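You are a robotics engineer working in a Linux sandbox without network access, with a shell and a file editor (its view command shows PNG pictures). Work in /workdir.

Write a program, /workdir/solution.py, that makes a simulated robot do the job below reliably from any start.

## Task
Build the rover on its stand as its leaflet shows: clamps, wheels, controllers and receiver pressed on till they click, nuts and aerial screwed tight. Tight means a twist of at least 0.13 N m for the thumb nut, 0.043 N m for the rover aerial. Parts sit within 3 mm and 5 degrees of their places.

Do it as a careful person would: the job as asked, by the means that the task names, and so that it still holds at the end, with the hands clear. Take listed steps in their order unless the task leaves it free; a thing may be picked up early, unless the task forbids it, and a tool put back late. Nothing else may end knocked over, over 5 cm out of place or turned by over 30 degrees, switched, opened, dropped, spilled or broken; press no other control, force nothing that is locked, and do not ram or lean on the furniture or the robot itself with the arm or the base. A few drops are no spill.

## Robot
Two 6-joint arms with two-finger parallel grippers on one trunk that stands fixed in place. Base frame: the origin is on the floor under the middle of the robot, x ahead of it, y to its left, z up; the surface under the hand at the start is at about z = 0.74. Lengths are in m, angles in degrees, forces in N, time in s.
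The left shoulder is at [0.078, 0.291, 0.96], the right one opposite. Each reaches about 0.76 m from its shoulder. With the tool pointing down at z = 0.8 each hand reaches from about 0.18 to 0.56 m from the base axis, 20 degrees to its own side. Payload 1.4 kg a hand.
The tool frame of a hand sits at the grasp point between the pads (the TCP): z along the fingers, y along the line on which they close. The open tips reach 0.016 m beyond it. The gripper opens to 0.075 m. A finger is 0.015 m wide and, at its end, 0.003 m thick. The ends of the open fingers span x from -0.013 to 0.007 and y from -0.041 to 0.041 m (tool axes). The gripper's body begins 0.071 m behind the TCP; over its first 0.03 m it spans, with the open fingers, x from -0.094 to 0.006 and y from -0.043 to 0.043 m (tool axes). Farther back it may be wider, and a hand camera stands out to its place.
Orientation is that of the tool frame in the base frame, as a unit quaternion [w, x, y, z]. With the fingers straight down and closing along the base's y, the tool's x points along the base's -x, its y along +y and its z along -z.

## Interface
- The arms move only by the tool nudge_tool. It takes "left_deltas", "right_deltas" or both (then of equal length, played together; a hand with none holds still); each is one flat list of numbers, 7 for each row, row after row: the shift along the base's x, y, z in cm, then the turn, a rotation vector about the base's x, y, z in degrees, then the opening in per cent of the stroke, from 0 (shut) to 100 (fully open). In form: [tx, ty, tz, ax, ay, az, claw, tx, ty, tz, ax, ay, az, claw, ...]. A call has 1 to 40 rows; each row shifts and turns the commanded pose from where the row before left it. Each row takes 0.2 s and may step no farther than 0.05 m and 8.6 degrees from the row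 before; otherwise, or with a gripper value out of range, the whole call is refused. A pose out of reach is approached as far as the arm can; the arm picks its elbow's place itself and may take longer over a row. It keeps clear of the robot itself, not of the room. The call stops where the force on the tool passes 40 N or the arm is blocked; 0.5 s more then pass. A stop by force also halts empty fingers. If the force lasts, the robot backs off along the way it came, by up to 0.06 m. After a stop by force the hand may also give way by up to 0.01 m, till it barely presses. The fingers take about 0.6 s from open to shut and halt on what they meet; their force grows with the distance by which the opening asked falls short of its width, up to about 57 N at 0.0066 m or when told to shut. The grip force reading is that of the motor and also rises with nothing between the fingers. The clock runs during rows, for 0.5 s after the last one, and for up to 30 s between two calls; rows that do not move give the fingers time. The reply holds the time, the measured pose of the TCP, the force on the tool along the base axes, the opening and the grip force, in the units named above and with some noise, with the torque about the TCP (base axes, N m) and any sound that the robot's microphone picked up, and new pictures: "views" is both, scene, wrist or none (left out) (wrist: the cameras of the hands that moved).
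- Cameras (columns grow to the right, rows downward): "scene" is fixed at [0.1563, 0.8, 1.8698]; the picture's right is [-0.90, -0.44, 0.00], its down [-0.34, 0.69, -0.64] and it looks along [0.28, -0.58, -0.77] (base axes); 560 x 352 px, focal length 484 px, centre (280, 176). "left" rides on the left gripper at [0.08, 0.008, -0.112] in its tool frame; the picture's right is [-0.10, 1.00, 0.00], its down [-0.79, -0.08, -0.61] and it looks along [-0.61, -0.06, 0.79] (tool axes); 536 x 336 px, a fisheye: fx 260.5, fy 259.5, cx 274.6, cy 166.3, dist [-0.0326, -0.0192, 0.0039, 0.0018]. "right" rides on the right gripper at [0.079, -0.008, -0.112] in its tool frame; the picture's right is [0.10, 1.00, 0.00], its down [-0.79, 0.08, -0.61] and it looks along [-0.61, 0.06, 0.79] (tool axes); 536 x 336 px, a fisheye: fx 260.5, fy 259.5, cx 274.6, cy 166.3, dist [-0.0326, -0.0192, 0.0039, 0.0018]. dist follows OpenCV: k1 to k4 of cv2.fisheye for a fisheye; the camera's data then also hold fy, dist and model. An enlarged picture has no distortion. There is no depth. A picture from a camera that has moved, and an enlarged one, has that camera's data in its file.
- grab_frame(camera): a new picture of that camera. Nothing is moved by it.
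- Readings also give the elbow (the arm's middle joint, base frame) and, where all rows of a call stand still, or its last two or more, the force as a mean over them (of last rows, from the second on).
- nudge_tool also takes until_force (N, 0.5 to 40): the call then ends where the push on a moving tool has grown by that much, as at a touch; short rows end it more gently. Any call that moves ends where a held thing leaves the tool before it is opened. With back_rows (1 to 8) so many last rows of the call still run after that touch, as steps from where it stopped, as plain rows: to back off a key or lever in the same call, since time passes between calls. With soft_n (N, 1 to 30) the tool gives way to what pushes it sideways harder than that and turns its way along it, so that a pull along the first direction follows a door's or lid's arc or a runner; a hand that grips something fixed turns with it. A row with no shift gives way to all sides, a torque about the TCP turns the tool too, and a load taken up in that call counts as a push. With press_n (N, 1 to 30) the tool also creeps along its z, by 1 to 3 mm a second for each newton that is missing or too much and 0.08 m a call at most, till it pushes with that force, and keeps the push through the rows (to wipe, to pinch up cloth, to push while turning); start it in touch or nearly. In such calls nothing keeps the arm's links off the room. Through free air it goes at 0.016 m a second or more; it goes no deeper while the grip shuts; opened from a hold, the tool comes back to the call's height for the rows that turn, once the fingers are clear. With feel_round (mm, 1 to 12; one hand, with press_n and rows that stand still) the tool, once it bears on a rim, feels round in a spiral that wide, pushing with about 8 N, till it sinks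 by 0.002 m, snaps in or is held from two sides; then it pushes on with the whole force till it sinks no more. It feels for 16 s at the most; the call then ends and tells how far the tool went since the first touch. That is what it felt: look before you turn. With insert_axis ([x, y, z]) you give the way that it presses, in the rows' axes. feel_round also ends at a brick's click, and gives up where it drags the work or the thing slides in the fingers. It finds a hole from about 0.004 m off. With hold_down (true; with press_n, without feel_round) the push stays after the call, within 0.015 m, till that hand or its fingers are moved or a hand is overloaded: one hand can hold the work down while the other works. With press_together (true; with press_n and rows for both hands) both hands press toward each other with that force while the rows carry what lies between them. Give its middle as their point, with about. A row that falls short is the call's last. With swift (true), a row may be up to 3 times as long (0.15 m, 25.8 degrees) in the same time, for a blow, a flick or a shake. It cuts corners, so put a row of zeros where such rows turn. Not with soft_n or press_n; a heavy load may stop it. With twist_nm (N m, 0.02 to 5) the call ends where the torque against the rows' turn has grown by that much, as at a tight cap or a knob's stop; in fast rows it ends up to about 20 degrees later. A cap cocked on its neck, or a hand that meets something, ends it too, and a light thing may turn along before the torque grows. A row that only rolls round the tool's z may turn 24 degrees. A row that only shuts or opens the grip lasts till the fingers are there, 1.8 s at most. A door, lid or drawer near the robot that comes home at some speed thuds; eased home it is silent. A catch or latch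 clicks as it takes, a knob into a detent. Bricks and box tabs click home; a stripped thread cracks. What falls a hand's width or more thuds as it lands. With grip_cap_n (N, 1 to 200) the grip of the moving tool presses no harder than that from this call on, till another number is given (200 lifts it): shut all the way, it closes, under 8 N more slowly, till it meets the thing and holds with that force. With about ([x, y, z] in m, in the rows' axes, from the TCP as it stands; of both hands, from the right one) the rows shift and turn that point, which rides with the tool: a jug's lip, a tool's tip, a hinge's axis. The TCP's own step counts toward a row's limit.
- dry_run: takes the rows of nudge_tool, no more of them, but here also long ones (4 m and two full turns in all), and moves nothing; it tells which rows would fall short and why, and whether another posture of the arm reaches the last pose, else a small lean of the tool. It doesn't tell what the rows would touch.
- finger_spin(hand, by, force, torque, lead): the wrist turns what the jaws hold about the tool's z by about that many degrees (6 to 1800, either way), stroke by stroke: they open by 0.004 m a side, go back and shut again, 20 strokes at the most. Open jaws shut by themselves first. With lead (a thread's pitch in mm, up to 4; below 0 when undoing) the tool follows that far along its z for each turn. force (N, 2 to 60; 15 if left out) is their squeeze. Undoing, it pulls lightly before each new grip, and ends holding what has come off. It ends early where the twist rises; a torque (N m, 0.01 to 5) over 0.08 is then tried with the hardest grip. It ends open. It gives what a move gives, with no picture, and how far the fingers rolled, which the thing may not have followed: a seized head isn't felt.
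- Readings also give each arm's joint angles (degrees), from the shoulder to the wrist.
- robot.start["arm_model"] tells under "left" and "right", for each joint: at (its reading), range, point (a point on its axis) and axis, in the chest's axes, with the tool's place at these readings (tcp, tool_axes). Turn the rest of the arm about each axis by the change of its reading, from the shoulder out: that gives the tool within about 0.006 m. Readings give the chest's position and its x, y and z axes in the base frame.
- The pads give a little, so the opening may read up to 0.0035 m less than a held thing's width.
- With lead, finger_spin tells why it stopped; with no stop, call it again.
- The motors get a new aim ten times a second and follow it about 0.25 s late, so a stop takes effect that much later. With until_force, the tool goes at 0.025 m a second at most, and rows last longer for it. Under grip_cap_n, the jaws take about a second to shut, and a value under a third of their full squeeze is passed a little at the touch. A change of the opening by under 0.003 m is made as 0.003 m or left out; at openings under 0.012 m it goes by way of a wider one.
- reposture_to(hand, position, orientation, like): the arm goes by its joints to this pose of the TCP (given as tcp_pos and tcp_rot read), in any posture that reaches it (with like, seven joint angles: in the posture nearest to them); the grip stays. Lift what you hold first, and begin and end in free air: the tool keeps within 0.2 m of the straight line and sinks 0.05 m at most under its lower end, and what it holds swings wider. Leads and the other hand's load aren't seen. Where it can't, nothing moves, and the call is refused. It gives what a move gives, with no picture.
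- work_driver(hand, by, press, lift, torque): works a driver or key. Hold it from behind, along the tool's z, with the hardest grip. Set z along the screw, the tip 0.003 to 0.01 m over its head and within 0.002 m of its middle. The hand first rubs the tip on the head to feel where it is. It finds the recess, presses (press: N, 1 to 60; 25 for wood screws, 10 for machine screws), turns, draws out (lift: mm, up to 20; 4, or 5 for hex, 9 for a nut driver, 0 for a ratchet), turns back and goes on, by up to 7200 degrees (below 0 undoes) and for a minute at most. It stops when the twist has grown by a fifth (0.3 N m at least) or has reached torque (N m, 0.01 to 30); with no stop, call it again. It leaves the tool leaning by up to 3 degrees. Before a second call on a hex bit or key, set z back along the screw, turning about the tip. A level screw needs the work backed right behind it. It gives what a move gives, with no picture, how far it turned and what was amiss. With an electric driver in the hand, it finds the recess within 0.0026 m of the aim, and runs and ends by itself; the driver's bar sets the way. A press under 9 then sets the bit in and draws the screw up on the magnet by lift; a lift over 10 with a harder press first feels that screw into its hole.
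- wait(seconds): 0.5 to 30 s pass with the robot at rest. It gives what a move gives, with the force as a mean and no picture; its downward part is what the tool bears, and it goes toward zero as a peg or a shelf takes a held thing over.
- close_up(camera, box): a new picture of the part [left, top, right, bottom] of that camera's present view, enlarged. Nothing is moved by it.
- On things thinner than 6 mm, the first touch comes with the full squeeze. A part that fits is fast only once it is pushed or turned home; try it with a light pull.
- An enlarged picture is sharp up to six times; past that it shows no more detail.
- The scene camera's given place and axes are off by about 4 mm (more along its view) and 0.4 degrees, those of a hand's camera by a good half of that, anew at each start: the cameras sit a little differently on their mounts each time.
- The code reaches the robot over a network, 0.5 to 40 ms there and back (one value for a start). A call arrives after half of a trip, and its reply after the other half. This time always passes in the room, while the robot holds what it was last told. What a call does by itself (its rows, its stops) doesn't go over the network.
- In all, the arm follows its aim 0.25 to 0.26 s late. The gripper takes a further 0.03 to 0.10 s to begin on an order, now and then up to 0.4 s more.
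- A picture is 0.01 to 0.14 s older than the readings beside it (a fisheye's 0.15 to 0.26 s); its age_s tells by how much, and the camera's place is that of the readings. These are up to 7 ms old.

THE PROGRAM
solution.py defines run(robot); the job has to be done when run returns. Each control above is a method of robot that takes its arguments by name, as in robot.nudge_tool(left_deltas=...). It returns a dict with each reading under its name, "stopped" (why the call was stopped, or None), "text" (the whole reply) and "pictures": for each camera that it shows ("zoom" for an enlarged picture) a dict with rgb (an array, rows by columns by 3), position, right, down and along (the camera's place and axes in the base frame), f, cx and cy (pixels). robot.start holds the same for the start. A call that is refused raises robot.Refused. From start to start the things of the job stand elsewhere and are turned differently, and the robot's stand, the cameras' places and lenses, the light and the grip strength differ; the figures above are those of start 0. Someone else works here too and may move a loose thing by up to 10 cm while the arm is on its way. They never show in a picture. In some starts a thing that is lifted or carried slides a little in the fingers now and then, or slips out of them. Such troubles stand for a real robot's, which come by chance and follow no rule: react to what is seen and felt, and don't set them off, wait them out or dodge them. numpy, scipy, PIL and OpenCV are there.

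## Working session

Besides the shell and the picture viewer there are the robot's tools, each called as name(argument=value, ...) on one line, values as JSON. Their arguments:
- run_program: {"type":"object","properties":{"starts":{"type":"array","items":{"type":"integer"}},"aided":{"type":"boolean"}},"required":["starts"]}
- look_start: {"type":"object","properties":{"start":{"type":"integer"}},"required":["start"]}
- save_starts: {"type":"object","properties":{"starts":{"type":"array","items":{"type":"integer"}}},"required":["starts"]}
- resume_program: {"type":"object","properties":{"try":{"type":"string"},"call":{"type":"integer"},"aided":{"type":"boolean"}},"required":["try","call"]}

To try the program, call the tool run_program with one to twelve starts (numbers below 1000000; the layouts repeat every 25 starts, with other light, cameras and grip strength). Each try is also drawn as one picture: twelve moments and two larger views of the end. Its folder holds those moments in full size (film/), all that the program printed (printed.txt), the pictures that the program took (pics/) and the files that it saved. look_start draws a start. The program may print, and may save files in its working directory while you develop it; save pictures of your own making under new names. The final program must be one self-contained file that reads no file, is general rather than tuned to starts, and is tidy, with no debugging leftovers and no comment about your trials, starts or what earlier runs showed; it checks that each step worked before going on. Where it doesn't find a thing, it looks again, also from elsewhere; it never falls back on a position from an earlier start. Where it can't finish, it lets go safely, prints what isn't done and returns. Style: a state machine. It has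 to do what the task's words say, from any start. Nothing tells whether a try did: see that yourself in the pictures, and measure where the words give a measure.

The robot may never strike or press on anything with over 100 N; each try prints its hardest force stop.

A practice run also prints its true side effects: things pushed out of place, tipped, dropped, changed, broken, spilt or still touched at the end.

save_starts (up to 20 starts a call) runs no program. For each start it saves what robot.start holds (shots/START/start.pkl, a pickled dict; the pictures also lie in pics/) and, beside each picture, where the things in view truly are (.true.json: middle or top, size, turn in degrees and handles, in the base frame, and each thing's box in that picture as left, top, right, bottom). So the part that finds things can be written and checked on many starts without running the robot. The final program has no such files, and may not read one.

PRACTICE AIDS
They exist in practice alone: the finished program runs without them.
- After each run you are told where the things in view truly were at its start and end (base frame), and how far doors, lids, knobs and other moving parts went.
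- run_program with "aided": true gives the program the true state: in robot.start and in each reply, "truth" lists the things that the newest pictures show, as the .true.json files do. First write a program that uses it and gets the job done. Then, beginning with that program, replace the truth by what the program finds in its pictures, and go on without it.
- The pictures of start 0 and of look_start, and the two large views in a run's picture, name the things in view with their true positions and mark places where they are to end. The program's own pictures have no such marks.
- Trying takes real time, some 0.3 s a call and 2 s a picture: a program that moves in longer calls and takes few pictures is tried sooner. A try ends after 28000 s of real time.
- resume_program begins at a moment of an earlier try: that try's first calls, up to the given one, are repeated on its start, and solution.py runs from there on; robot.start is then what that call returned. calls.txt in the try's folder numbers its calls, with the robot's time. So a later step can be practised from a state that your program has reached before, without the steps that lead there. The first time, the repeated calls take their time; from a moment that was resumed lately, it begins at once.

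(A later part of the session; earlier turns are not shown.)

```bash
cd /workdir; cat src/f_plan.py
```

```text
from e_world import *  #dev


# ---------------------------------------------------------------- grips and where the hand fits

PAD = np.array([0, 0, 11 * MM])
LEANS = range(-30, 56, 5)
HOVER, HEADROOM = 0.045, 0.095
FIRST_TURN = 45
FINGERTIP = np.array([(x, y, 16) for x in (-5.6, 6) for y in (-2.8, 2.8)]) * MM
FINGER_FACE = np.array([(x, 0, z) for z in np.arange(-5, 16.1) for x in np.linspace(6, np.interp(z, (-5.5, 16), (-22, -5.6)), 7)]) * MM


def pinches(sites, width, leans=LEANS, cost=0.0, yaws=(0, 180)):
    """Ways to pinch a lying part. A site has the closing line as its y, and its origin where the fingertips end."""
    found = []
    for site, lean, yaw in itertools.product(sites, leans, yaws):
        R, a = tool_axes(yaw, lean), np.radians(abs(lean))
        M = site @ pose(R, UP * (5 * np.cos(a) + 6 * np.sin(a)) * MM - R @ PAD)
        found.append(SimpleNamespace(pose=M, width=width * MM, cost=cost + abs(lean - 15) / 100))
    return found


def about_x(height, angle):
    return shift(z=height) @ pose(rx(angle))


def shaft_pinches():
    """Pinches of a motor's shaft, each as near to the collar as the outline of the fingers allows."""
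    grips = pinches([about_x(9.9, roll) @ shift(z=-5.5) for roll in range(-40, 50, 10)], 5, range(-30, 31, 10))
    for grip in grips:
        x, y, z = move(grip.pose, FINGER_FACE).T / MM
        grip.pose = shift(20.3 - x[np.hypot(y, z - 9.9) < 4].min()) @ grip.pose
    return grips


CROSS = pose(rz(90))
GRIPS = {
    'motor': shaft_pinches()
    + pinches([about_x(9.9, roll) @ shift(-13, 0, -3) for roll in range(-30, 31, 10)], 20, range(-30, 51, 10), 0.5)
    + pinches([shift(-8, 0, 5) @ CROSS], 41.1, cost=1),
    'clamp': pinches([shift(x, -4.4, 2.5) for x in (-32, -26, -16, 16, 26, 32)], 8.8, range(-35, 51, 5)),
    'wheel': pinches([shift(x, 0, 36) for x in (-8, 0, 8)], 19.8),
    'battery': pinches([shift(0, 0, 8)], 35) + pinches([shift(x, 0, 8) for x in (-22, 22)], 35, cost=1)
    + pinches([shift(0, 0, 8) @ CROSS], 70.3, cost=2),
    'deck': pinches([shift(0, 0, 1.8)], 52) + pinches([shift(x, 0, 1.8) for x in (-30, 30)], 52, cost=0.5)
    + pinches([shift(x, 0, 1.8) for x in (-65, 65)], 52, cost=1.5),
    'nut': pinches([shift(z=5.5)], 19.8, yaws=(0,)),
    'controller': pinches([shift(z=10.3) @ CROSS], 26.9) + pinches([shift(z=10.3)], 19.6, cost=0.3),
    'receiver': pinches([shift(z=6.5) @ CROSS], 34.2) + pinches([shift(z=6.5)], 22, cost=0.3),
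    'aerial': pinches([shift(z=15)], 12.6, yaws=(0,)) + pinches([shift(-2.5, 0, 12)], 12.6, range(35, 56, 5), 2, (0,)),
}
TURNS = {'motor': 4, 'clamp': 2, 'battery': 2, 'controller': 2, 'nut': 24, 'aerial': 24}


@functools.lru_cache
def likenesses(name):
    """The turns of a part that leave it looking the same."""
    n = TURNS.get(name, 1)
    return np.array([pose(rz(360 * k / n)) for k in range(n)])


@functools.lru_cache
def grip_poses(name):
    """The tool's pose in the part's frame, for each likeness and grip."""
    return likenesses(name)[:, None] @ inv(KINDS[name].rests[0]) @ np.array([grip.pose for grip in GRIPS[name]])


def way_out(T):
    """The direction in which open fingers come to and leave the tool pose T."""
    d = UP - T[..., 2:3, 1] * T[..., :3, 1] - 0.2 * T[..., :3, 2]
    return d / np.linalg.norm(d, axis=-1, keepdims=True)


@functools.lru_cache(64)
def hand_shape(width):
    """The hand's faces and corners; its body counts as some millimetres larger than it is."""
    solids = fingers(width) + PALM
    extra = np.array([0, 0.5, 2] * 2 + [4] * len(PALM)) * MM
    return (np.vstack([s.normals for s in solids]), np.concatenate([s.offsets + e for s, e in zip(solids, extra)]),
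            np.vstack([s.corners for s in solids]), np.repeat(extra, 8))


def distances(T, width, points):
    """How far the hand keeps from each of the points; 1 for those well beside or before it."""
    normals, offsets, corners, _ = hand_shape(round(width, 3))
    local, found = move(inv(T), points), np.ones(len(points))
    near = (np.abs(local[:, 1]) < corners[:, 1].max() + 0.008) & (local[:, 2] < 0.024)
    found[near] = (local[near] @ normals.T - offsets).reshape(near.sum(), len(offsets) // 6, 6).max(2).min(1)
    return found


def clearance(T, width, points, table=TABLE):
    """How far the hand keeps from the points and from the table."""
    _, _, corners, extra = hand_shape(round(width, 3))
    return distances(T, width, points).min(initial=(move(T, corners)[:, 2] - extra).min() - table)


def wrist_clear(arm, T, points):
    frames = links(arm.hand, inverse(arm.hand, T))
    joints = np.array([move(frames[2], np.array([-ELBOW_STEP, 0, FORE - 0.06])), frames[3][:3, 3], frames[4][:3, 3]])
    low = joints[joints[:, 2] < points[:, 2].max(initial=0) + 0.047]
    return joints[:, 2].min() > TABLE + 0.047 and all(np.linalg.norm(points - j, axis=1).min() > 0.047 for j in low)


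class Station:
    """A part's pose, where it is to be taken or left (along way_in), with what stands round it. Rates the grips there."""

    def __init__(self, name, M, around, way_in=None, thing=None, skewed=False, turning=False):
        self.name, self.pose, self.around, self.way_in, self.thing, self.turning = name, M, around, way_in, thing, turning
        self.tools, self.own, self.known = M @ grip_poses(name), move(thing.pose if thing else M, SURFACES[name]), {}
        self.table = min(TABLE, self.own[:, 2].min())
        self.slacks = ((3, 0), (1.5, 0.3)) if way_in is not None else ((14, 1), (9, 1.3)) if skewed else ((7, 0), (4, 0.3), (2.5, 0.8))

    def strain(self, arm):
        """For each likeness and grip, the arm's strain; where it cannot get there, it is infinite."""
        if arm not in self.known:
            T = self.tools
            room = np.minimum(arm.room(T), arm.room(nudged(T, HOVER * way_out(T))) + 1)
            lowest = (T[..., 2, :3] @ hand_shape(0.01)[2].T - hand_shape(0.01)[3]).min(-1) + T[..., 2, 3]
            cost = np.where((room > 1) & (lowest > self.table), arm.strain(T, room), np.inf)
            self.known[arm] = np.maximum(cost, np.roll(cost, FIRST_TURN // 15, 0)) if self.turning else cost
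        return self.known[arm]

    def space(self, v, g):
        """The widest opening that there is room for, and the cost of how tight it is; or None."""
        if (v, g) not in self.known:
            T, width = self.tools[v, g], GRIPS[self.name][g].width
            around = self.around[np.abs(self.around - T[:3, 3] + 0.09 * T[:3, 2]).max(1) < 0.15]
            points, self.known[v, g] = np.vstack([around, self.own]), None
            shut = [(nudged(T, d * (UP if self.way_in is None else self.way_in)), width, around) for d in (0, 0.012)]
            for slack, cost in self.slacks:
                opening, least = min(width + 2 * slack * MM, STROKE), 2.5 * MM
                for trial in shut + [(nudged(T, d * way_out(T)), opening, points) for d in (0, 0.01, 0.025, HOVER)]:
                    least = min(least, clearance(*trial, self.table)) if least > 0.6 * MM else least
                if least > 0.6 * MM:
                    self.known[v, g] = opening, cost + 0.5 * (2.5 - least / MM)
                    break
        return self.known[v, g]

    def hold(self, arm, g):
        """The best way for the arm to have grip g here, or None."""
        strain = self.strain(arm)[:, g]
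        for v in np.argsort(strain)[:min(np.isfinite(strain).sum(), 10)]:
            if self.space(v, g) and wrist_clear(arm, self.tools[v, g], self.around):
                opening, cost = self.space(v, g)
                return SimpleNamespace(thing=self.thing, tool=self.tools[v, g], part=self.pose @ likenesses(self.name)[v],
                                       width=GRIPS[self.name][g].width, opening=opening, cost=cost + strain[v])
        return None

    def can_take(self, arms):
        return any(self.hold(arm, g) for arm in arms for g in np.argsort(self.strain(arm).min(0)))


def cheapest(options):
    return min((option for option in options if option), key=lambda option: option.cost, default=None)


def hopes(arms, sources, targets):
    """For each way to pair them, the least that each grip can cost, going by the arms' reach alone."""
    own = np.array([grip.cost for grip in GRIPS[sources[0].name]])
    return [(own + source.strain(arm).min(0) + target.strain(arm).min(0), arm, source, target)
            for arm, source, target in itertools.product(arms, sources, targets)]


def hope(arms, sources, targets):
    return min(costs.min() for costs, *_ in hopes(arms, sources, targets))


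def best_carry(arms, sources, targets):
    """The best way for one arm to carry a part from one of the sources to one of the targets, or None."""
    options = [(cost, g, *pair) for costs, *pair in hopes(arms, sources, targets) for g, cost in enumerate(costs)]
    best = None
    for least, g, arm, source, target in sorted(options, key=lambda option: option[0]):
        if least >= (best.cost - 0.1 if best else np.inf):
            break
        leave = target.hold(arm, g)
        take = leave and source.hold(arm, g)
        if take:
            cost = GRIPS[source.name][g].cost + take.cost + leave.cost
            best = cheapest([best, SimpleNamespace(arm=arm, take=take, leave=leave, cost=cost, staged=False)])
    return best


POKES = np.array([pose(tool_axes(yaw, lean) @ rz(roll)) for yaw, lean, roll in itertools.product(
    range(-90, 91, 15), (0, 10, 20, 30, 40, 45, 50, 55, 60, 65, 70, 80), (0, -60, 60, -90, 90))])
WIGGLES = np.array([pose(turn_matrix(v)) for v in itertools.product((0, -1.5, 1.5), repeat=3)])


def fingertip_on(tools, point, push):
    """The tool poses, shifted so that the shut fingers touch the point with what is foremost along push."""
    tips = FINGERTIP @ tools[:, :3, :3].transpose(0, 2, 1)
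    touching = np.exp((tips @ push - (tips @ push).max(1, keepdims=True)) / (0.4 * MM))[..., None]
    return nudged(tools, point - tools[:, :3, 3] - (tips * touching).sum(1) / touching.sum(1))


def pokes(arms, point, push, around, force, margin=2.5 * MM):
    """The arms and poses in which shut fingers can press on a point along the direction push, best first."""
    tools = fingertip_on(POKES[POKES[:, :3, 2] @ push > 0.3], point, push)
    around, found = around[np.linalg.norm(around - point, axis=1) < 0.32], []
    for arm in arms:
        rooms = np.minimum(arm.room(tools), arm.room(nudged(tools, -0.025 * push)))
        for T, room in zip(tools[rooms > 2], rooms[rooms > 2]):
            pushed, excess = arm.straightest(T, push, point, force) if force > 5 else (push, 0)
            slant = np.linalg.norm(np.cross(pushed, push)) / force
            found.append((arm.strain(T, room) + 1 - T[:3, 2] @ push + 0.3 * abs(T[2, 1]) + 2 * slant + 3 * excess, arm, T))
    for _, arm, T in sorted(found, key=lambda f: f[0]):
        if all(clearance(nudged(T, -d * push), 0.0, around) > margin for d in (0, 0.012, 0.025)) and wrist_clear(arm, T, around):
            yield arm, T


def vice(hub, yaw, lean, tilt, aside):
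    """A grip with one finger on the inside of the chassis's wall, that far aside from a wheel's axis, and the other on
    the wheel, whose outer face is at hub. Returns the tool's pose on the chassis, the width, and how far off the axis it presses."""
    side, R = np.sign(hub[1]), tool_axes(yaw, lean, tilt)
    outward, face = side * R[:, 1], FINGER_FACE @ R.T
    place = np.array([hub[0] + aside, 0, 9 * MM]) - (face[-4, 0], 0, face[:, 2].min())
    place[1] = side * (WALL_INSIDE * MM - (side * face[face[:, 2] + place[2] < WALL_TOP * MM, 1]).max())
    widths = (hub[1] - place[1] - face[:, 1]) / outward[1]
    off_axis = np.linalg.norm((place + face + widths[:, None] * outward - hub)[:, ::2], axis=1)
    width = widths[off_axis < max(24 * MM, off_axis.min() + MM)].max()
    return pose(R, place + outward * width / 2), width, off_axis[np.abs(widths - width) < 0.2 * MM].min()


def vices(arms, base, hub, around):
    """The arms, tool poses and openings with which the fingers can squeeze a wheel home against the wall, best first."""
    found = []
    for yaw, lean, tilt, aside in itertools.product((-24, -18, -12, 12, 18, 24), range(-20, 51, 10), (-3, 0, 3, 6), range(15, 31, 3)):
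        side = np.sign(hub[1])
        T, width, off_axis = vice(hub, yaw, lean, side * tilt, side * np.sign(yaw) * aside * MM)
        for arm in arms:
            room = arm.room(np.array([base @ T, nudged(base @ T, HOVER * way_out(base @ T))])).min()
            if room > 1 and off_axis < 14 * MM:
                found.append((arm.strain(base @ T, room) + off_axis / (4 * MM) + abs(yaw) / 40, arm, base @ T, width + 5 * MM))
    around = around[np.linalg.norm(around - move(base, hub), axis=1) < 0.3]
    for errors in ((-2.5 * MM, 2.5 * MM), (0,)):
        for _, arm, T, opening in sorted(found, key=lambda f: f[0]):
            trials = (nudged(T, d * way_out(T) + error * base[:3, 0]) for d in (0, 0.01, 0.025) for error in errors)
            if all(clearance(M, opening, around) > 1.2 * MM - abs(errors[0]) / 3 for M in trials) and wrist_clear(arm, T, around):
                yield arm, T, opening


def glide(arm, T, points, around, least):
    """Tool poses that keep the fingertip on each of the points in turn, turning a little where hand or joints
    would run short of room; or None."""
    path = []
    for point in points:
        tools = fingertip_on(WIGGLES @ T, point, -UP)
        near = around[distances(tools[0], 0.0, around) < 0.012]
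        ease = np.minimum([clearance(M, 0.0, near) / MM for M in tools], np.minimum(2 * arm.room(tools) - 5, 3))
        if ease.max() < least:
            return None
        T = tools[ease.argmax()]
        path.append(T)
    return path


def longest_run(free):
    """The longest run of true entries, counted downward round a ring."""
    count, best = len(free), []
    for first in range(count):
        run = list(itertools.takewhile(lambda v: free[v], ((first - k) % count for k in range(count))))
        best = max(best, run, key=len)
    return best


def best_arc(arms, station):
    """An arm and its tool poses along the longest clockwise turn of a part on its stud, if it can with a well bent elbow."""
    best = (None, [])
    for elbow in (ELBOW_STEADY + 5, ELBOW_STEADY - 8, 0):
        options = [(longest_run((station.strain(arm)[:, g] < 1.1) & (arm.joints(station.tools[:, g])[:, 2] > elbow)), arm, g)
                   for arm in arms for g, grip in enumerate(GRIPS[station.name]) if grip.cost < 1]
        for run, arm, g in sorted(options, key=lambda option: -len(option[0])):
            if len(run) > len(best[1]):
                run = longest_run([v in run and bool(station.space(v, g)) and station.space(v, g)[1] < 0.8
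                                   and wrist_clear(arm, station.tools[v, g], station.around) for v in range(len(station.tools))])
                best = max(best, (arm, station.tools[run, g]), key=lambda b: len(b[1]))
        if len(best[1]) > 4:
            break
    return best


def depth_in(points, shape):
    """How far each of the points lies inside the outline that a shape has from above."""
    hull = cv2.convexHull((shape[:, :2] / MM).astype(np.float32))
    return np.array([cv2.pointPolygonTest(hull, (float(x), float(y)), True) for x, y in points[:, :2] / MM]) * MM


def top_spots(thing):
    """Some points, spread over a part's top, that a fingertip can rest on."""
    shape = move(thing.pose, SURFACES[thing.name])
    body = max(thing.solids, key=lambda s: np.ptp(s.corners, axis=0).prod() / len(s.corners) ** 0.5)
    corners = move(thing.pose, body.corners)
    spots = corners.mean(0) + np.array(list(itertools.product(range(-46, 47, 2), range(-46, 47, 2), [0]))) * MM
    spots, chosen = spots[depth_in(spots, corners) > 2.8 * MM], [corners.mean(0)]
    for _ in range(12):
        chosen.append(spots[cKDTree(chosen).query(spots)[0].argmax()])
    return np.array([(*p[:2], shape[np.linalg.norm((shape - p)[:, :2], axis=1) < 6 * MM, 2].max(initial=TABLE)) for p in chosen])


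def drag_spots(thing, tops, angle):
    """Where a fingertip can move a part toward a heading, each with a cost and the force to bear down with: behind the
    part and below its top, or else on its top, so far back that the table's friction cannot tip it."""
    shape, ahead = move(thing.pose, SURFACES[thing.name]), rz(angle)[:, 0]
    line = shape.mean(0) - np.arange(0, 0.11, MM)[:, None] * ahead
    behind = line[np.argmax(depth_in(line, shape) < -7 * MM)]
    away = np.linalg.norm((shape - behind)[:, :2], axis=1)
    top = shape[away < away.min() + 6 * MM, 2].max()
    found = [(cost, (*behind[:2], max(top - depth * MM, TABLE + 4 * MM)), 0.0) for depth, cost in ((9, 0), (5, 0.4))]
    firm = depth_in(tops + (tops[:, 2:] - TABLE) * ahead, shape[shape[:, 2] < TABLE + 0.008])
    return found + [(4 - 0.3 * min(firm[k] / MM, 9), tuple(tops[k]), 2.5) for k in np.argsort(-firm)[:6] if firm[k] > -3 * MM]


def best_drag(arms, thing, around, later):
    """An arm, the tool poses along which its shut fingers drag a part to a nearer or freer place, away from what
    stands round it now and later, and the force to bear down with; or None."""
    shape, tops = move(thing.pose, SURFACES[thing.name]), top_spots(thing)
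    middle, present, future = shape.mean(0), cKDTree(around[:, :2]), cKDTree(later[:, :2])
    around = around[np.linalg.norm(around - middle, axis=1) < 0.35]
    least, options = min(present.query(shape[::3, :2])[0].min() - 0.5 * MM, 5 * MM), []

    def badness(way):
        room = future.query(shape[::3, :2] + way[:2])[0].min()
        there, far = Station(thing.name, nudged(thing.pose, way), around), stretch(middle + way)
        strain = min(1 + far, *(there.strain(arm).min() for arm in arms))
        return strain + 30 * max(far - 0.58, 0) - 30 * min(room, 0.035) + 2 * np.linalg.norm(way)

    @functools.cache
    def starts(spot, tight):
        found = itertools.islice(pokes(arms, np.array(spot), -UP, around, 2, (-8 if tight else 2.5) * MM), 5)
        return [(arm, glide(arm, T, np.array([spot] * 6), around, -np.inf)[-1]) for arm, T in found]

    here = badness(np.zeros(3))
    for angle in range(0, 360, 15):
        spots = drag_spots(thing, tops, angle)
        for way in np.outer((0.03, 0.06, 0.09, 0.12), rz(angle)[:, 0]):
            free = all(present.query(shape[::3, :2] + k * way[:2])[0].min() > least for k in np.linspace(0.1, 1, 10))
            gain = here - badness(way)
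            if free and within_reach(middle + 1.2 * way) and gain > -0.3:
                options += [(10 * (gain < 0.4) - gain + cost + 1.5 * tight, way, spot, force, tight)
                            for cost, spot, force in spots for tight in (False, True)]
    for _, way, spot, force, tight in sorted(options, key=lambda option: option[0]):
        for arm, T in starts(spot, tight):
            path = glide(arm, T, np.linspace(spot, spot + way, int(np.linalg.norm(way) / 0.006) + 1), around, -2.5 if tight else 1.5)
            if path:
                return arm, np.array(path), force
    return None
```

```bash
cd /workdir; cat src/c_vision.py; cat /tmp/t.py | head -60
```

```text
from b_models import *  #dev


# ---------------------------------------------------------------- seeing

HUES = {'red': (0, 14, 0.27, 0.45), 'orange': (23, 7, 0.48, 0.6), 'wood': (32, 10, 0.15, 0.25),
        'brass': (48, 12, 0.18, 0.3), 'yellow': (48, 10, 0.3, 0.5), 'blue': (216, 16, 0.18, 0.3)}
PAINTS = list(HUES) + ['dark', 'black', 'white']
DIRECTIONS = 8


def ramp(x, low, high):
    return np.clip((x - low) / (high - low), 0, 1)


def camera_pose(picture):
    u, _, w = np.linalg.svd(np.array([picture['right'], picture['down'], picture['along']], float).T)
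    return pose(u @ w, picture['position'])


def table_colour(rgb):
    """The colour of the bare table: that of the bright and nearly grey part of a picture."""
    pixels = rgb[::4, ::4].reshape(-1, 3).astype(float) + 1
    greyish = pixels[pixels.min(1) > 0.62 * pixels.max(1)]
    pixels = greyish if len(greyish) > 50 else pixels
    level = pixels.sum(1)
    return np.median(pixels[level >= 0.7 * np.percentile(level, 85)], axis=0)


class View:
    """A picture without distortion, with the maps that models are matched against."""

    def __init__(self, rgb, f, centre, place, grey=None):
        self.rgb, self.f, self.centre, self.pose = np.asarray(rgb), f, np.array(centre, float), place
        self.size = np.array(self.rgb.shape[1::-1])
        self.smooth = cv2.GaussianBlur(self.rgb.astype(np.float32), (0, 0), 0.8)
        self.tone = np.sqrt(self.smooth + 4)
        self.grey = table_colour(self.rgb) if grey is None else grey
        self.layers = {}

    def pixel(self, points):
        return self.f * points[..., :2] / np.maximum(points[..., 2:], 1e-3) + self.centre

    def ray(self, uv):
        xy = (np.asarray(uv, float) - self.centre) / self.f
        return np.concatenate([xy, np.ones_like(xy[..., :1])], -1)

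    def inside(self, uv, margin=4):
        return (uv > margin).all(-1) & (uv < self.size - 1 - margin).all(-1)

    def crop(self, uv, half):
        low = np.maximum(uv - half, 0).astype(int)
        u, v = (slice(a, int(b + half) + 1) for a, b in zip(low, uv))
        return View(self.rgb[v, u], self.f, self.centre - low, self.pose, self.grey)

    def ground(self, uv, height):
        """Where the rays of pixels meet a level plane."""
        rays = self.ray(uv) @ self.pose[:3, :3].T
        return self.pose[:3, 3] + rays * (height - self.pose[2, 3]) / np.minimum(rays[..., 2:], -1e-3)

    def paints(self):
        """For each paint, how much each pixel looks like it (0 to 1)."""
        if 'paints' not in self.layers:
            hue, sat, val = cv2.split(cv2.cvtColor(self.smooth / self.grey.astype(np.float32), cv2.COLOR_RGB2HSV))
            maps = [ramp(np.abs(wrap(hue - h)), 1.6 * w, 0.8 * w) * ramp(sat, pale, full) * ramp(val, 0.1, 0.2)
                    for h, w, pale, full in HUES.values()]
            plain = ramp(sat, 0.55, 0.35)
            maps += [ramp(val, 0.8, 0.6) * plain, ramp(val, 0.7, 0.45) * plain, ramp(val, 0.8, 1) * ramp(sat, 0.3, 0.15)]
            self.layers['paints'] = np.array(maps, np.float32)
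        return self.layers['paints']

    def busy(self):
        """Where the picture is not the bare table."""
        if 'busy' not in self.layers:
            small = cv2.resize(self.rgb, None, fx=0.125, fy=0.125, interpolation=cv2.INTER_AREA)
            ground = cv2.resize(cv2.medianBlur(small, 41), tuple(self.size)).astype(np.float32) + 5
            ratio = (self.smooth + 5) / ground
            self.layers['busy'] = (ratio.max(2) > 1.2) | (ratio.min(2) < 0.66) | (np.ptp(ratio, axis=2) > 0.17)
        return self.layers['busy']

    def maps(self, cell):
        """Edge strength by direction, then the paints, all shrunk to cells of that many pixels."""
        if cell not in self.layers:
            def shrink(image):
                return cv2.resize(image, None, fx=1 / cell, fy=1 / cell, interpolation=cv2.INTER_AREA)
            tone = cv2.GaussianBlur(self.tone, (0, 0), 0.25 * cell + 0.3)
            gx, gy = cv2.Sobel(tone, -1, 1, 0) / 4, cv2.Sobel(tone, -1, 0, 1) / 4
            xx, xy, yy = (gx * gx).sum(2), (gx * gy).sum(2), (gy * gy).sum(2)
            angles = np.arange(DIRECTIONS) * np.pi / DIRECTIONS
            power = [xx * np.cos(a) ** 2 + yy * np.sin(a) ** 2 + xy * np.sin(2 * a) for a in angles]
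            edges = [(2 * p - xx - yy) / (xx + yy + 0.2) for p in power]
            edges = [cv2.GaussianBlur(shrink(np.maximum(e, -0.3).astype(np.float32)), (0, 0), 0.7) for e in edges]
            self.layers[cell] = np.array(edges + [shrink(p) for p in self.paints()])
        return self.layers[cell]


def view_of(picture):
    return View(picture['rgb'], picture['f'], (picture['cx'], picture['cy']), camera_pose(picture))


def cast(bodies, rays):
    """Depth, normal and paint where camera rays (z = 1) first meet bodies: (solids, pose in the camera)."""
    depth, normal, paint = np.full(len(rays), 9.0), np.zeros((len(rays), 3)), np.full(len(rays), '', 'U8')
    unit = rays / np.linalg.norm(rays, axis=1)[:, None]
    for solids, M in bodies:
        eye, local = inv(M)[:3, 3], rays @ M[:3, :3]
        for s in solids:
            c = move(M, s.centre)
            near = np.nonzero(c @ c - (unit @ c) ** 2 < s.radius ** 2)[0]
            if len(near):
                slope = local[near] @ s.normals.T
                t = (s.offsets - s.normals @ eye) / np.where(np.abs(slope) < 1e-12, 1e-12, slope)
                enter = np.where(slope < 0, t, -np.inf)
                face, first = enter.argmax(1), enter.max(1)
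                hit = (first < np.where(slope >= 0, t, np.inf).min(1)) & (first > 0) & (first < depth[near] - 1e-6)
                k = near[hit]
                depth[k], normal[k], paint[k] = first[hit], s.normals[face[hit]] @ M[:3, :3].T, s.paint
    return depth, normal, paint


def across(view, M, points, tangents):
    """The pixels of edge points and the unit normals of their edges in the picture."""
    uv = view.pixel(move(M, points))
    along = view.pixel(move(M, points + 1e-4 * tangents)) - uv
    return uv, along[:, ::-1] * (1, -1) / (np.linalg.norm(along, axis=1)[:, None] + 1e-12)


def outline(view, solids, M, others=(), count=500):
    """Points on the model's visible edges and the edges' directions, in the model's frame."""
    eye = inv(M)[:3, 3]
    ends = []
    for s in solids:
        if s.seen:
            front = s.normals @ eye > s.offsets
            one, two = front[s.edges[:, 2]], front[s.edges[:, 3]]
            ends.append(s.corners[s.edges[(one != two) | (one & s.sharp), :2]])
    A, B = np.vstack(ends).transpose(1, 0, 2)
    length = np.clip(np.linalg.norm(view.pixel(move(M, B)) - view.pixel(move(M, A)), axis=1), 1e-6, 1000)
    total = np.cumsum(length)
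    marks = np.arange(0.5, total[-1], max(3.0, total[-1] / (12 * count)))
    e = np.searchsorted(total, marks)
    points = B[e] + ((total[e] - marks) / length[e])[:, None] * (A - B)[e]
    tangents = (B - A)[e] / np.linalg.norm((B - A)[e], axis=1)[:, None]
    uv, normal = across(view, M, points, tangents)
    z = move(M, points)[:, 2]
    keep = np.nonzero(view.inside(uv) & (z > 0.02))[0]
    keep = keep[np.linspace(0, len(keep) - 1, min(len(keep), 3 * count)).astype(int)]
    points, tangents, uv, normal, z = points[keep], tangents[keep], uv[keep], normal[keep], z[keep]
    hits = cast([(solids, M), *others], view.ray(np.vstack([uv, uv - normal, uv + normal])))
    depth, facing, paint = (a.reshape((3, len(points)) + a.shape[1:]) for a in hits)
    differ = ((np.abs(depth[1] - depth[2]) > 12 * z / view.f) | ((facing[1] * facing[2]).sum(1) < 0.85)
              | (paint[1] != paint[2]))
    keep = (depth[0] > z - 0.2 * MM) & differ & (paint[1:] != 'finger').all(0)
    return points[keep], tangents[keep]


def patches(view, solids, M, others=(), count=150):
    """Points spread over the model's visible painted faces (in its frame), and the number of their paint."""
    uv = view.pixel(move(M, np.vstack([s.corners for s in solids])))
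    low, high = np.clip(uv.min(0), 0, view.size), np.clip(uv.max(0), 0, view.size)
    step = max(np.sqrt(np.prod(high - low) / (2.5 * count)), 1.0)
    grid = np.stack(np.meshgrid(*[np.arange(a, b + 1, step) for a, b in zip(low, high)]), -1).reshape(-1, 2)
    rays = view.ray(grid)
    depth, _, paint = cast([(solids, M)], rays)
    keep = np.isin(paint, PAINTS) & (depth < cast(others, rays)[0])
    return move(inv(M), rays[keep] * depth[keep, None]), np.array([PAINTS.index(p) for p in paint[keep]], int)


def paint_match(view, solids, M, others=()):
    """How well the picture has the model's paints where the model is (0 to 1); small patches count extra."""
    points, paint = patches(view, solids, M, others, 400)
    if len(points) < 5:
        return 0.0
    u, v = np.clip(np.round(view.pixel(move(M, points))), 0, view.size - 1).astype(int).T
    return float(np.average(view.paints()[paint, v, u], weights=np.bincount(paint)[paint] ** -0.6))


def favours(view, solids, one, two, others=()):
    """How much better the picture's paints suit a model at the pose one than at the pose two (-1 to 1), going by
    the pixels in which the two differ."""
    corners = np.vstack([move(M, s.corners) for s in solids for M in (one, two)])
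    uv, size = view.pixel(corners), corners[:, 2].mean() / view.f
    low, high = np.clip(uv.min(0), 0, view.size - 1), np.clip(uv.max(0), 0, view.size - 1)
    step = max(0.6 * MM / size, 1.0)
    grid = np.stack(np.meshgrid(*[np.arange(a, b + 1e-3, step) for a, b in zip(low, high)]), -1).reshape(-1, 2)
    (near, _, first), (far, _, second) = (cast([(solids, M)], view.ray(grid)) for M in (one, two))
    differ = (first != second) & (np.minimum(near, far) < cast(others, view.ray(grid))[0])
    u, v = np.round(grid[differ]).astype(int).T
    votes = sum((2 * layer[v, u] - 1) @ (1.0 * (first[differ] == paint) - (second[differ] == paint))
                for paint, layer in zip(PAINTS, view.paints()))
    return float(np.clip(votes / (differ.sum() + 8 * (MM / size / step) ** 2), -1, 1))


def find_edges(view, uv, normal, reach):
    """The offset along each normal to the likeliest edge within reach (pixels), and that edge's strength."""
    steps = np.arange(-np.ceil(reach) - 2, np.ceil(reach) + 2.5)
    along = normal[:, ::-1] * (1, -1)
    grid = (uv[:, None, None] + normal[:, None, None] * steps[:, None, None]
            + along[:, None, None] * np.arange(-3, 3.1, 1.5)[:, None])
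    profile = cv2.remap(view.tone, grid.reshape(len(uv), -1, 2).astype(np.float32), None, cv2.INTER_LINEAR,
                        borderMode=cv2.BORDER_REPLICATE).reshape(grid.shape[:3] + (3,)).mean(2)
    g = np.linalg.norm(profile[:, 2:] - profile[:, :-2], axis=2)
    peak = (g[:, 1:-1] >= g[:, :-2]) & (g[:, 1:-1] >= g[:, 2:])
    k = (peak * np.minimum(g[:, 1:-1], 1.5) * np.exp(-(steps[2:-2] / reach) ** 2)).argmax(1)
    i = np.arange(len(uv))
    a, b, c = g[i, k], g[i, k + 1], g[i, k + 2]
    return steps[k + 2] + np.clip(0.5 * (a - c) / np.minimum(a - 2 * b + c, -1e-6), -1, 1), b * peak[i, k]


class Fit:
    """A model's pose in the camera, what the edges tell about it, and the share of them that was found."""

    def __init__(self, M, information=None, found=0.0, surprise=0.0):
        self.pose, self.information, self.found, self.surprise = M, information, found, surprise

    def merit(self):
        return self.found - 0.004 * self.surprise


def snap(view, solids, M, guess, covariance, others=(), reaches=(6, 5, 4, 3, 3, 2, 2)):
    """Pulls a model from the pose M onto the picture's edges, held by the guess and its covariance."""
    prior = np.linalg.inv(covariance)
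    for i, reach in enumerate(reaches):
        if i in (0, len(reaches) - 3):
            points, tangents = outline(view, solids, M, others)
            if len(points) < 12:
                return Fit(M)
        uv, normal = across(view, M, points, tangents)
        offset, strength = find_edges(view, uv, normal, reach)
        p = move(M, points)
        slope = np.c_[normal, -(normal * p[:, :2]).sum(1) / p[:, 2]] @ M[:3, :3] * (view.f / p[:, 2:])
        J = np.c_[np.cross(points, slope) * np.pi / 180, slope * MM]
        noise = np.hypot(0.4, 0.12 * MM * view.f / p[:, 2]) * np.sqrt(max(1.0, len(p) / 80))
        weight = np.minimum(strength / 0.6, 1) ** 2 / (1 + (2.5 * offset / reach) ** 2) ** 2 / noise ** 2
        information = J.T @ (J * weight[:, None])
        away = six_numbers(inv(guess) @ M)
        M = M @ small_pose(np.linalg.solve(information + prior, J.T @ (weight * offset) - prior @ away))
    close = np.abs(offset) < np.maximum(1.0, 0.25 * MM * view.f / p[:, 2])
    return Fit(M, information, float(np.mean(close & (strength > 0.25))), float(away @ prior @ away))


def slide(view, M, edges, faces, cell, reach):
    """The best shift (pixels) within reach of a model's edges and paints over the picture, and its score."""
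    maps = view.maps(cell)
    uv, normal = across(view, M, *edges)
    direction = np.round(np.arctan2(normal[:, 1], normal[:, 0]) / np.pi * DIRECTIONS).astype(int) % DIRECTIONS
    layer = np.r_[direction, DIRECTIONS + faces[1]]
    weight = np.r_[np.full(len(uv), 1 / max(len(uv), 1)), np.full(len(faces[1]), 0.4 / max(len(faces[1]), 1))]
    u, v = np.round((np.vstack([uv, view.pixel(move(M, faces[0]))]) + 0.5) / cell - 0.5).astype(int).T
    steps = np.arange(-int(reach / cell) - 1, int(reach / cell) + 2)
    rows = np.clip(v[:, None] + steps, 0, maps.shape[1] - 1)
    columns = np.clip(u[:, None] + steps, 0, maps.shape[2] - 1)
    score = np.tensordot(weight, maps[layer[:, None, None], rows[:, :, None], columns[:, None, :]], 1)
    score -= 0.04 * (steps[:, None] ** 2 + steps ** 2) / steps[-1] ** 2
    j, i = np.unravel_index(score.argmax(), score.shape)
    return np.array([steps[i], steps[j]]) * cell, score[j, i]


def locate(view, solids, guess, covariance, others=(), tries=60):
    """Finds a model near a guess of its pose in the camera: a wide search first, then the best finds are snapped."""
    edges = outline(view, solids, guess, others, 150)
    if len(edges[0]) < 12:
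        return Fit(guess)
    faces = patches(view, solids, guess, others, 80)
    middle = edges[0].mean(0)
    draws = np.random.default_rng(0).multivariate_normal(np.zeros(6), covariance, tries, method='eigh')
    poses = [guess] + [guess @ small_pose(x) for x in draws]
    home = view.pixel(move(guess, middle))
    reach = 2.6 * np.std([view.pixel(move(M, middle)) - home for M in poses], axis=0).max() + 4
    cell = int(np.clip(reach / 14, 2, 6))

    def centred(M, target):
        p = move(M, middle)
        return pose(None, view.ray(target) * p[2] - p) @ M

    finds = []
    for M in poses:
        step, score = slide(view, centred(M, home), edges, faces, cell, reach)
        finds.append((score, centred(M, home + step)))
    finds.sort(key=lambda f: -f[0])
    reaches = (3 * cell + 2, 2 * cell + 2, 2 * cell, 5, 4, 3, 3, 2, 2)
    best = max((snap(view, solids, M, guess, covariance, others, reaches) for _, M in finds[:5]), key=Fit.merit)
    return max([best, snap(view, solids, best.pose, guess, covariance, others)], key=Fit.merit)
exec(open('/tmp/q.py').read())
def rough(view,M):
    eye=inv(M)[:3,3]; face=np.sign(eye[2])
    uv=view.pixel(move(M,np.array([rz(a)@(11,0,9.9*face) for a in range(0,360,4)])*MM))
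    u,v=np.clip(np.round(uv),0,view.size-1).astype(int).T
    seen=(view.paints()[PAINTS.index('yellow'),v,u]>0.3)&view.inside(uv); light=np.log(view.smooth[v,u].sum(1)+10)
    both=seen&np.roll(seen,2)
    if both.mean()<0.4 or abs(eye[2])<0.25*np.linalg.norm(eye): return None
    return face,np.percentile(np.abs(light-np.roll(light,2))[both],80),abs(eye[2])/np.linalg.norm(eye)
A={1:[],-1:[]}
for d in sorted(glob.glob('/workdir/runs/029_start*')):
    log=open(d+'/log.txt').read().split('\n'); seen=collections.Counter() if 0 else {}
    for l in log:
        if 'see wheel' in l:
            call=int(l[1:].split()[0]); k=seen[call]=seen.get(call,-1)+1
            if float(l.split('sure')[1].split()[0])<0.5: continue
            f=f'{d}/tr/{call:04d}{"x"*k}_wheel.pkl'
            if not os.path.exists(f): continue
            t=pickle.load(open(f,'rb')); v=View(t['rgb'],t['f'],t['centre'],t['pose']); r=rough(v,t['fit'])
            if r: A[r[0]].append((r[1],r[2],d[-2:],call))
for k in A:
    x=sorted(A[k]); print(k,len(x)); print('  low',[f'{a:.3f}/{b:.1f}/{c}:{e}' for a,b,c,e in x[:14]]); print('  high',[f'{a:.3f}/{b:.1f}/{c}:{e}' for a,b,c,e in x[-14:]])
```

```bash
cd /workdir; cat src/a_geometry.py; cat dev/harness.py; cat /tmp/q.py; cat dev/plan.py
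```

```text
"""Builds the rover on its stand, step by step as its leaflet shows.

The arms read their own pose some degrees off, so everything is guided by sight: solid models of the parts
are fitted to the edges in enlarged pictures, and each sight of the chassis improves the arms' calibration.
Poses are 4 x 4 matrices in metres; angles are in degrees; the models are written in millimetres.
"""
import contextlib
import functools
import itertools
from types import SimpleNamespace

import cv2
import numpy as np
from scipy.spatial import cKDTree
from scipy.spatial.transform import Rotation

MM = 0.001
UP = np.array([0.0, 0.0, 1.0])
TABLE = 0.74
STAND = 0.0325
SIDE = {'left': 1, 'right': -1}


# ---------------------------------------------------------------- poses

def rx(a):
    c, s = np.cos(np.radians(a)), np.sin(np.radians(a))
    return np.array([[1, 0, 0], [0, c, -s], [0, s, c]])


def ry(a):
    c, s = np.cos(np.radians(a)), np.sin(np.radians(a))
    return np.array([[c, 0, s], [0, 1, 0], [-s, 0, c]])


def rz(a):
    c, s = np.cos(np.radians(a)), np.sin(np.radians(a))
    return np.array([[c, -s, 0], [s, c, 0], [0, 0, 1]])


def pose(R=None, p=(0, 0, 0)):
    M = np.eye(4)
    M[:3, 3] = p
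    if R is not None:
        M[:3, :3] = R
    return M


def shift(x=0.0, y=0.0, z=0.0):
    """A pure shift, given in millimetres."""
    return pose(None, np.array([x, y, z]) * MM)


def nudged(M, step):
    """A pose, or a stack of poses, shifted along the base's axes."""
    M = M.copy()
    M[..., :3, 3] += step
    return M


def inv(M):
    return pose(M[:3, :3].T, -M[:3, :3].T @ M[:3, 3])


def move(M, points):
    return points @ M[:3, :3].T + M[:3, 3]


def turn_vector(R):
    return np.degrees(Rotation.from_matrix(R).as_rotvec())


def turn_matrix(v):
    return cv2.Rodrigues(np.radians(np.asarray(v, float)))[0]


def small_pose(x):
    """The pose of six numbers: a turn in degrees and a shift in millimetres."""
    return pose(turn_matrix(x[:3]), np.asarray(x[3:]) * MM)


def six_numbers(M):
    return np.r_[turn_vector(M[:3, :3]), M[:3, 3] / MM]


def carry_over(M):
    """Takes the six numbers of a small motion from the frame M to the frame that M is given in."""
    R = M[:3, :3]
    return np.block([[R, np.zeros((3, 3))], [np.cross(M[:3, 3] / MM, R.T).T * np.pi / 180, R]])


def doubt(sigmas, frame=np.eye(4)):
    """The covariance of six independent errors that are given in the axes of frame."""
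    A = carry_over(frame) * np.asarray(sigmas, float)
    return A @ A.T


def level(M):
    """The frame at M's origin with the base's axes, as seen from M."""
    return inv(M) @ pose(None, M[:3, 3])


def square_to(v):
    """Two unit vectors at right angles to v and to each other."""
    return np.linalg.svd(v[None])[2][1:]


def heading(v):
    return np.degrees(np.arctan2(v[1], v[0]))


def wrap(a):
    return (a + 180) % 360 - 180


def tool_axes(yaw, lean, side=0.0):
    """Fingers down and camera behind, leaned outward about the closing line, then sideways, then turned."""
    return rz(yaw) @ ry(-lean) @ rx(side) @ np.diag([-1.0, 1.0, -1.0])


# ---------------------------------------------------------------- the arm's kinematics

UPPER, FORE, ELBOW_STEP, WRIST, HAND, CRANK = 0.264, 0.245, 0.06, 0.074, 0.1657, 0.044
LOW = np.array([-75.0, -88, 22, -88, 2, -118])
HIGH = np.array([75.0, 118, 150, 88, 178, 118])


def shoulder(hand):
    return np.array([0.06, 0.3 * SIDE[hand], 0.96])


def links(hand, q):
    """The frames after each joint, and last the TCP."""
    s = SIDE[hand]
    steps = [pose(rz(-s * q[0]), shoulder(hand)), pose(ry(q[1]), (0.02, 0, 0)), pose(ry(q[2]), (0, 0, UPPER)),
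             pose(ry(q[3]), (-ELBOW_STEP, 0, FORE)), pose(rx(-s * (q[4] - 90)), (0, 0, WRIST)), pose(rz(-s * q[5])),
             pose(None, (CRANK, 0, HAND))]
    return list(itertools.accumulate(steps, np.matmul))


def forward(hand, q):
    return links(hand, q)[-1]


def inverse(hand, M, least_elbow=0.0):
    """The joint angles for a TCP pose, or for a stack of them. Out of reach, the elbow comes out as straight as it may."""
    s, x, z = SIDE[hand], M[..., :3, 0].T, M[..., :3, 2].T
    w = (M[..., :3, 3] - shoulder(hand)).T - HAND * z - CRANK * x
    yaw = np.arctan2(w[1], w[0])
    (x_out, x_side), (z_out, z_side) = ((np.cos(yaw) * v[0] + np.sin(yaw) * v[1],
                                         np.cos(yaw) * v[1] - np.sin(yaw) * v[0]) for v in (x, z))
    pitch, swing = np.arctan2(z_out, z[2]) % (2 * np.pi), np.arcsin(np.clip(z_side, -1, 1))
    roll = np.arctan2(np.cos(swing) * x_side - np.sin(swing) * (np.sin(pitch) * x_out + np.cos(pitch) * x[2]),
                      np.cos(pitch) * x_out - np.sin(pitch) * x[2])
    out, up = np.hypot(w[0], w[1]) - 0.02 - WRIST * np.sin(pitch), w[2] - WRIST * np.cos(pitch)
    fore, kink = np.hypot(FORE, ELBOW_STEP), np.arctan2(ELBOW_STEP, FORE)
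    bend = np.arccos(np.clip((out ** 2 + up ** 2 - UPPER ** 2 - fore ** 2) / (2 * UPPER * fore), -1, 1))
    bend = np.maximum(bend, np.radians(least_elbow) - kink)
    lift = np.arctan2(out, up) - np.arctan2(fore * np.sin(bend), UPPER + fore * np.cos(bend))
    elbow = bend + kink
    return np.degrees([-s * yaw, lift, elbow, pitch - lift - elbow, np.pi / 2 + s * swing, -s * roll]).T


def reachable(hand, M):
    """The pose nearest to M that the joints' ranges allow; a little of the tool's direction is given up before its place."""
    nearest = M
    for attempt in range(5):
        P = forward(hand, np.clip(inverse(hand, pose(nearest[:3, :3], M[:3, 3]), LOW[2]), LOW, HIGH))
        if attempt and np.linalg.norm((P - M)[:3, :3]) > 0.2:
            break
        nearest = P
    return nearest


def joint_motions(hand, q, frame):
    """For each joint (a column), the six numbers of the motion that one degree gives, in the axes of frame."""
    s, back = -SIDE[hand], inv(frame)
    return np.array([sign * carry_over(back @ link)[:, axis]
                     for link, axis, sign in zip(links(hand, q), (2, 1, 1, 1, 0, 2), (s, 1, 1, 1, s, s))]).T
"""Development only: traces, checkpoints."""
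import re,sys,os,pickle,time,builtins,json
sys.path.insert(0,'/workdir/src'); sys.path.insert(0,'/workdir/dev')
from dv import *
class Link:
    def __init__(s,robot,calls=0): s.robot=robot; s.calls=calls; s.start=robot.start; s.Refused=robot.Refused; s.t=robot.start['t']; s.log=[]
    def __getattr__(s,name):
        if name.startswith('__'): raise AttributeError(name)
        def call(**k):
            r=getattr(s.robot,name)(**k); s.calls+=1; s.t=r.get('t',s.t)
            if r.get('stopped'): say('   !',name,'stopped:',r.get('stopped'))
            for line in str(r.get('text','')).split('\n'):
                bare=re.sub(r'[-\d.]+','#',line)[:200]
                if not re.match('t:|left|right|chest|truth|stopped|stops so|# times',bare): say('   TEXT',line[:300])
            if r.get('truth'): H.truth=r['truth']
            return r
        return call
    def __reduce__(s): return (int,(s.calls,))
H=SimpleNamespace(truth=[],lines=set(),link=None,n=0,pictures=True)
def say(*a):
    with open('log.txt','a') as f: print(f'[{H.link.calls} {H.link.t:.0f}s]' if H.link else '',*[np.round(x,2) if isinstance(x,(float,np.ndarray,np.floating)) else x for x in a],file=f)
def trace(tag,view,fit,solids,others,guess,sure=0.0):
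    H.n+=1; name=f'{H.link.calls:04d}_{tag}' if H.link else f'x{H.n}_{tag}'
    while os.path.exists(f'tr/{name}.jpg'): name=name[:4]+'x'+name[4:]
    d=gap_(view.pose@guess,view.pose@fit.pose)
    say('  see',tag,'found',fit.found,'sure',sure,'surprise',round(fit.surprise,1),'moved',d)
    if H.pictures:
        os.makedirs('tr',exist_ok=True)
        Image.fromarray(draw(view,[(solids,fit.pose)],others,scale=1,text=f'{name} {fit.found:.2f}')).save(f'tr/{name}.jpg',quality=88)
        pickle.dump(dict(rgb=view.rgb,f=view.f,centre=view.centre,pose=view.pose,fit=fit.pose,guess=guess,tool=getattr(view,'tool',None),width=getattr(view,'width',None)),open(f'tr/{name}.pkl','wb'))
def gap_(A,B): return np.r_[turn_vector(B[:3,:3]@A[:3,:3].T),(B[:3,3]-A[:3,3])/MM]
def keep(name,x): pickle.dump(x,open(name+'.pkl','wb'))
def checkpoint(job,label):
    os.makedirs('ck',exist_ok=True); pickle.dump(job,open(f'ck/{H.link.calls:04d}_{label}.pkl','wb'))
builtins.say,builtins.trace,builtins.keep,builtins.checkpoint=say,trace,keep,checkpoint
def start_no(): return int(os.getcwd().split('_start')[1].split('_')[0].split('/')[0])
def truth(*names):
    for t in H.truth:
        if any(n in str(t.get('name')) for n in names): say('   TRUTH',{k:v for k,v in t.items() if k not in('size','box','handles','boxes')})
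def begin(robot,cls):
    """A fresh job, or the one saved at the moment that this run resumes from."""
    if robot.start['t']>0:
        best=None
        for f in sorted(glob.glob('/workdir/runs/*/ck/*.pkl'),key=os.path.getmtime):
            if f.split('/')[3].split('_start')[1].split('_')[0]==os.getcwd().split('_start')[1].split('_')[0] and f.split('/')[3][:3]+'/'+f.split('/')[-1][:4] in open('/workdir/dev/resume.txt').read().split(): best=f
        job=pickle.load(open(best,'rb')); H.link=Link(robot,job.robot); job.robot=H.link
        for a in job.arms: a.robot=H.link
        say('resumed',best)
        return job
    H.link=Link(robot); return cls(H.link)
import sys; sys.path.insert(0,'/workdir/dev')
from plan import *
np.set_printoptions(precision=1,suppress=True,linewidth=170)
def ck(run,s,call,state='*'):
    f=sorted(glob.glob(f'/workdir/runs/{run}_start{s}/ck/{call:04d}_{state}.pkl'))[-1]; return pickle.load(open(f,'rb'))
from harness import *
from i_machine import *
import g_job
builtins.say=lambda *a:None
class Fake:
    def __init__(s,n): s.start=pickle.load(open(f'/workdir/shots/{n}/start.pkl','rb'))
def world(n):
    cks=sorted(glob.glob(f'/workdir/runs/{os.environ.get("RUN","020")}_start{n}/ck/*_choose.pkl'))
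    if cks:
        w=pickle.load(open(cks[0],'rb'))
        for a in w.arms: a.tried=[]; a.adrift=False; a.rows=0; a.wall=w.chassis.pose[1,3]-WALL_BESIDE_CHASSIS
        w.seats=leaflet()
        for t in w.things:
            if t.name in KINDS and t.rest is not None and not t.home: t.rest=KINDS[t.name].rests[0]
        return w
    f=f'/tmp/world{n}.pkl'
    if os.path.exists(f): return pickle.load(open(f,'rb'))
    w=Builder(Fake(n)); w.park=lambda a:None
    rgb,ff,c,P=pickle.load(open(sorted(glob.glob(f'/workdir/runs/*_start{n}/overview.pkl'))[-1],'rb'))
    g_job.overview=lambda r:View(rgb,ff,c,P); builtins.keep=lambda *a:None
    t0=time.time(); w.look_from_above(); print('survey',time.time()-t0,w.missing()); del w.park; w.robot=None
    for a in w.arms: a.robot=None
    pickle.dump(w,open(f,'wb')); return w
def desc(T): return f"lean{np.degrees(np.arccos(-T[2,2])):3.0f} az{heading(T[:,2]):4.0f}"
def frc(a,T,push,pt):
    F=[(f,a.straightest(T,push,pt,f)) for f in PRESSES]; F=[(f,np.linalg.norm(np.cross(v,push))/f) for f,(v,e) in F if e<=0.7] or [(0,0)]
    return f'{max([0]+[f for f,s in F if s<0.01])}/{F[-1][0]}N@{F[-1][1]:.2f}'
def bd(w,t):
    d=best_drag(w.arms,t,w.points(t),w.later_points(t)); print('   force',d and d[2]); return d and (d[0],d[1][0],d[1][-1])
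def tidy(w):
    tried=[]
    while 1:
        t0=time.time()
        parts=[t for t in w.things if t.name in GRIPS and t.rest is not None and t.name!='wheel']
        t=next((t for t in sorted(parts,key=lambda t:stretch(t.pose[:3,3])) if tried.count(t.name)<4 and w.awkward(t)),None)
        if t is None: print(f'tidy done {time.time()-t0:.1f}s'); return
        tried.append(t.name); d=bd(w,t)
        print(f' TIDY {t.name} {np.round(t.pose[:2,3]*1000)} {time.time()-t0:.1f}s',d and f'{d[0].hand[0]} {desc(d[1])} {desc(d[2])} {np.round((d[2]-d[1])[:2,3]*1000)}',flush=True)
        if d: t.put(nudged(t.pose,(d[2]-d[1])[:3,3]))
        else: tried+=[t.name]*4
if __name__=='__main__':
  for n in sys.argv[1:]:
    w=world(int(n)); print('start',n,w.chassis.pose[:2,3]*1000)
    w.seats=leaflet()
    for p in w.seats[:int(os.environ.get('UPTO',99))]:
        t0=time.time(); line=''; ts=w.loose(p.name)
        if not ts: print(p.name,'missing'); continue
        for k in range(4):
            c=w.route(ts,p)
            if c is None:
                t=ts[0]; d=bd(w,t); line+=f' DRAG{t.pose[:2,3]*1000}'
                if d is None: line+=' NONE'; break
                t.put(nudged(t.pose,(d[2]-d[1])[:3,3])); line+=f' {d[0].hand[0]} {desc(d[1])} {(d[2]-d[1])[:2,3]*1000}'; continue
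            t=c.take.thing; ts=[t]
            line+=f" | {c.arm.hand[0]} w{c.take.width*1000:.0f} {desc(c.take.tool)} > {desc(c.leave.tool)} {'stage' if c.staged else 'fit'} {c.cost:.1f}"
            t.put(c.leave.part); t.home=None; t.rest=KINDS[t.name].rests[0]
            if not c.staged: break
        t.put(w.base_of(p).pose@p.home,w.chassis)
        p.done=True
        if p.name=='deck': w.frame.append(t)
        if p.finish=='squeeze':
            t1=time.time(); t.put(w.chassis.pose@nudged(p.home,MM*p.way),w.chassis); hub=p.home[:3,3]+11*MM*p.way
            V=list(itertools.islice(vices(w.arms,w.chassis.pose,hub,w.points()),3))
            for a,T,o in V[:1]:
                L=inv(w.chassis.pose)@T
                line+=f' VICE{len(V)} {a.hand[0]} {desc(T)} yaw{heading(T[:,1])-90:.0f} tilt{np.degrees(T[2,1]):.0f} o{o*1000:.0f} at{np.round((move(L,np.array([0,0,.016]))-hub)*1000)} room{a.room(T):.0f} {time.time()-t1:.1f}s'
            if not V: line+=' NOVICE'
            t.put(w.chassis.pose@p.home,w.chassis)
        if p.finish in('poke','click','squeeze'):
            way=w.chassis.pose[:3,:3]@p.way; pt=t.pose[:3,3]+way*(move(pose(t.pose[:3,:3]),SURFACES[t.name])@way).max()
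            k=next(pokes(w.arms,pt,-way,w.points(t),26),None); line+=' poke '+(f'{k[0].hand[0]} {desc(k[1])} {frc(*k,-way,pt)}' if k else 'NONE')
            if c and p.finish=='click': line+=' hand '+frc(c.arm,c.leave.tool,-way,t.pose[:3,3])
        if p.finish=='screw':
            a,T=best_arc(w.arms,Station(p.name,t.pose,w.points(t),UP)); line+=f' arc {a and a.hand[0]} {15*len(T)-15} {len(T) and desc(T[0])}'
        print(f'{p.name:10s}{time.time()-t0:4.1f}s',line,flush=True)
```

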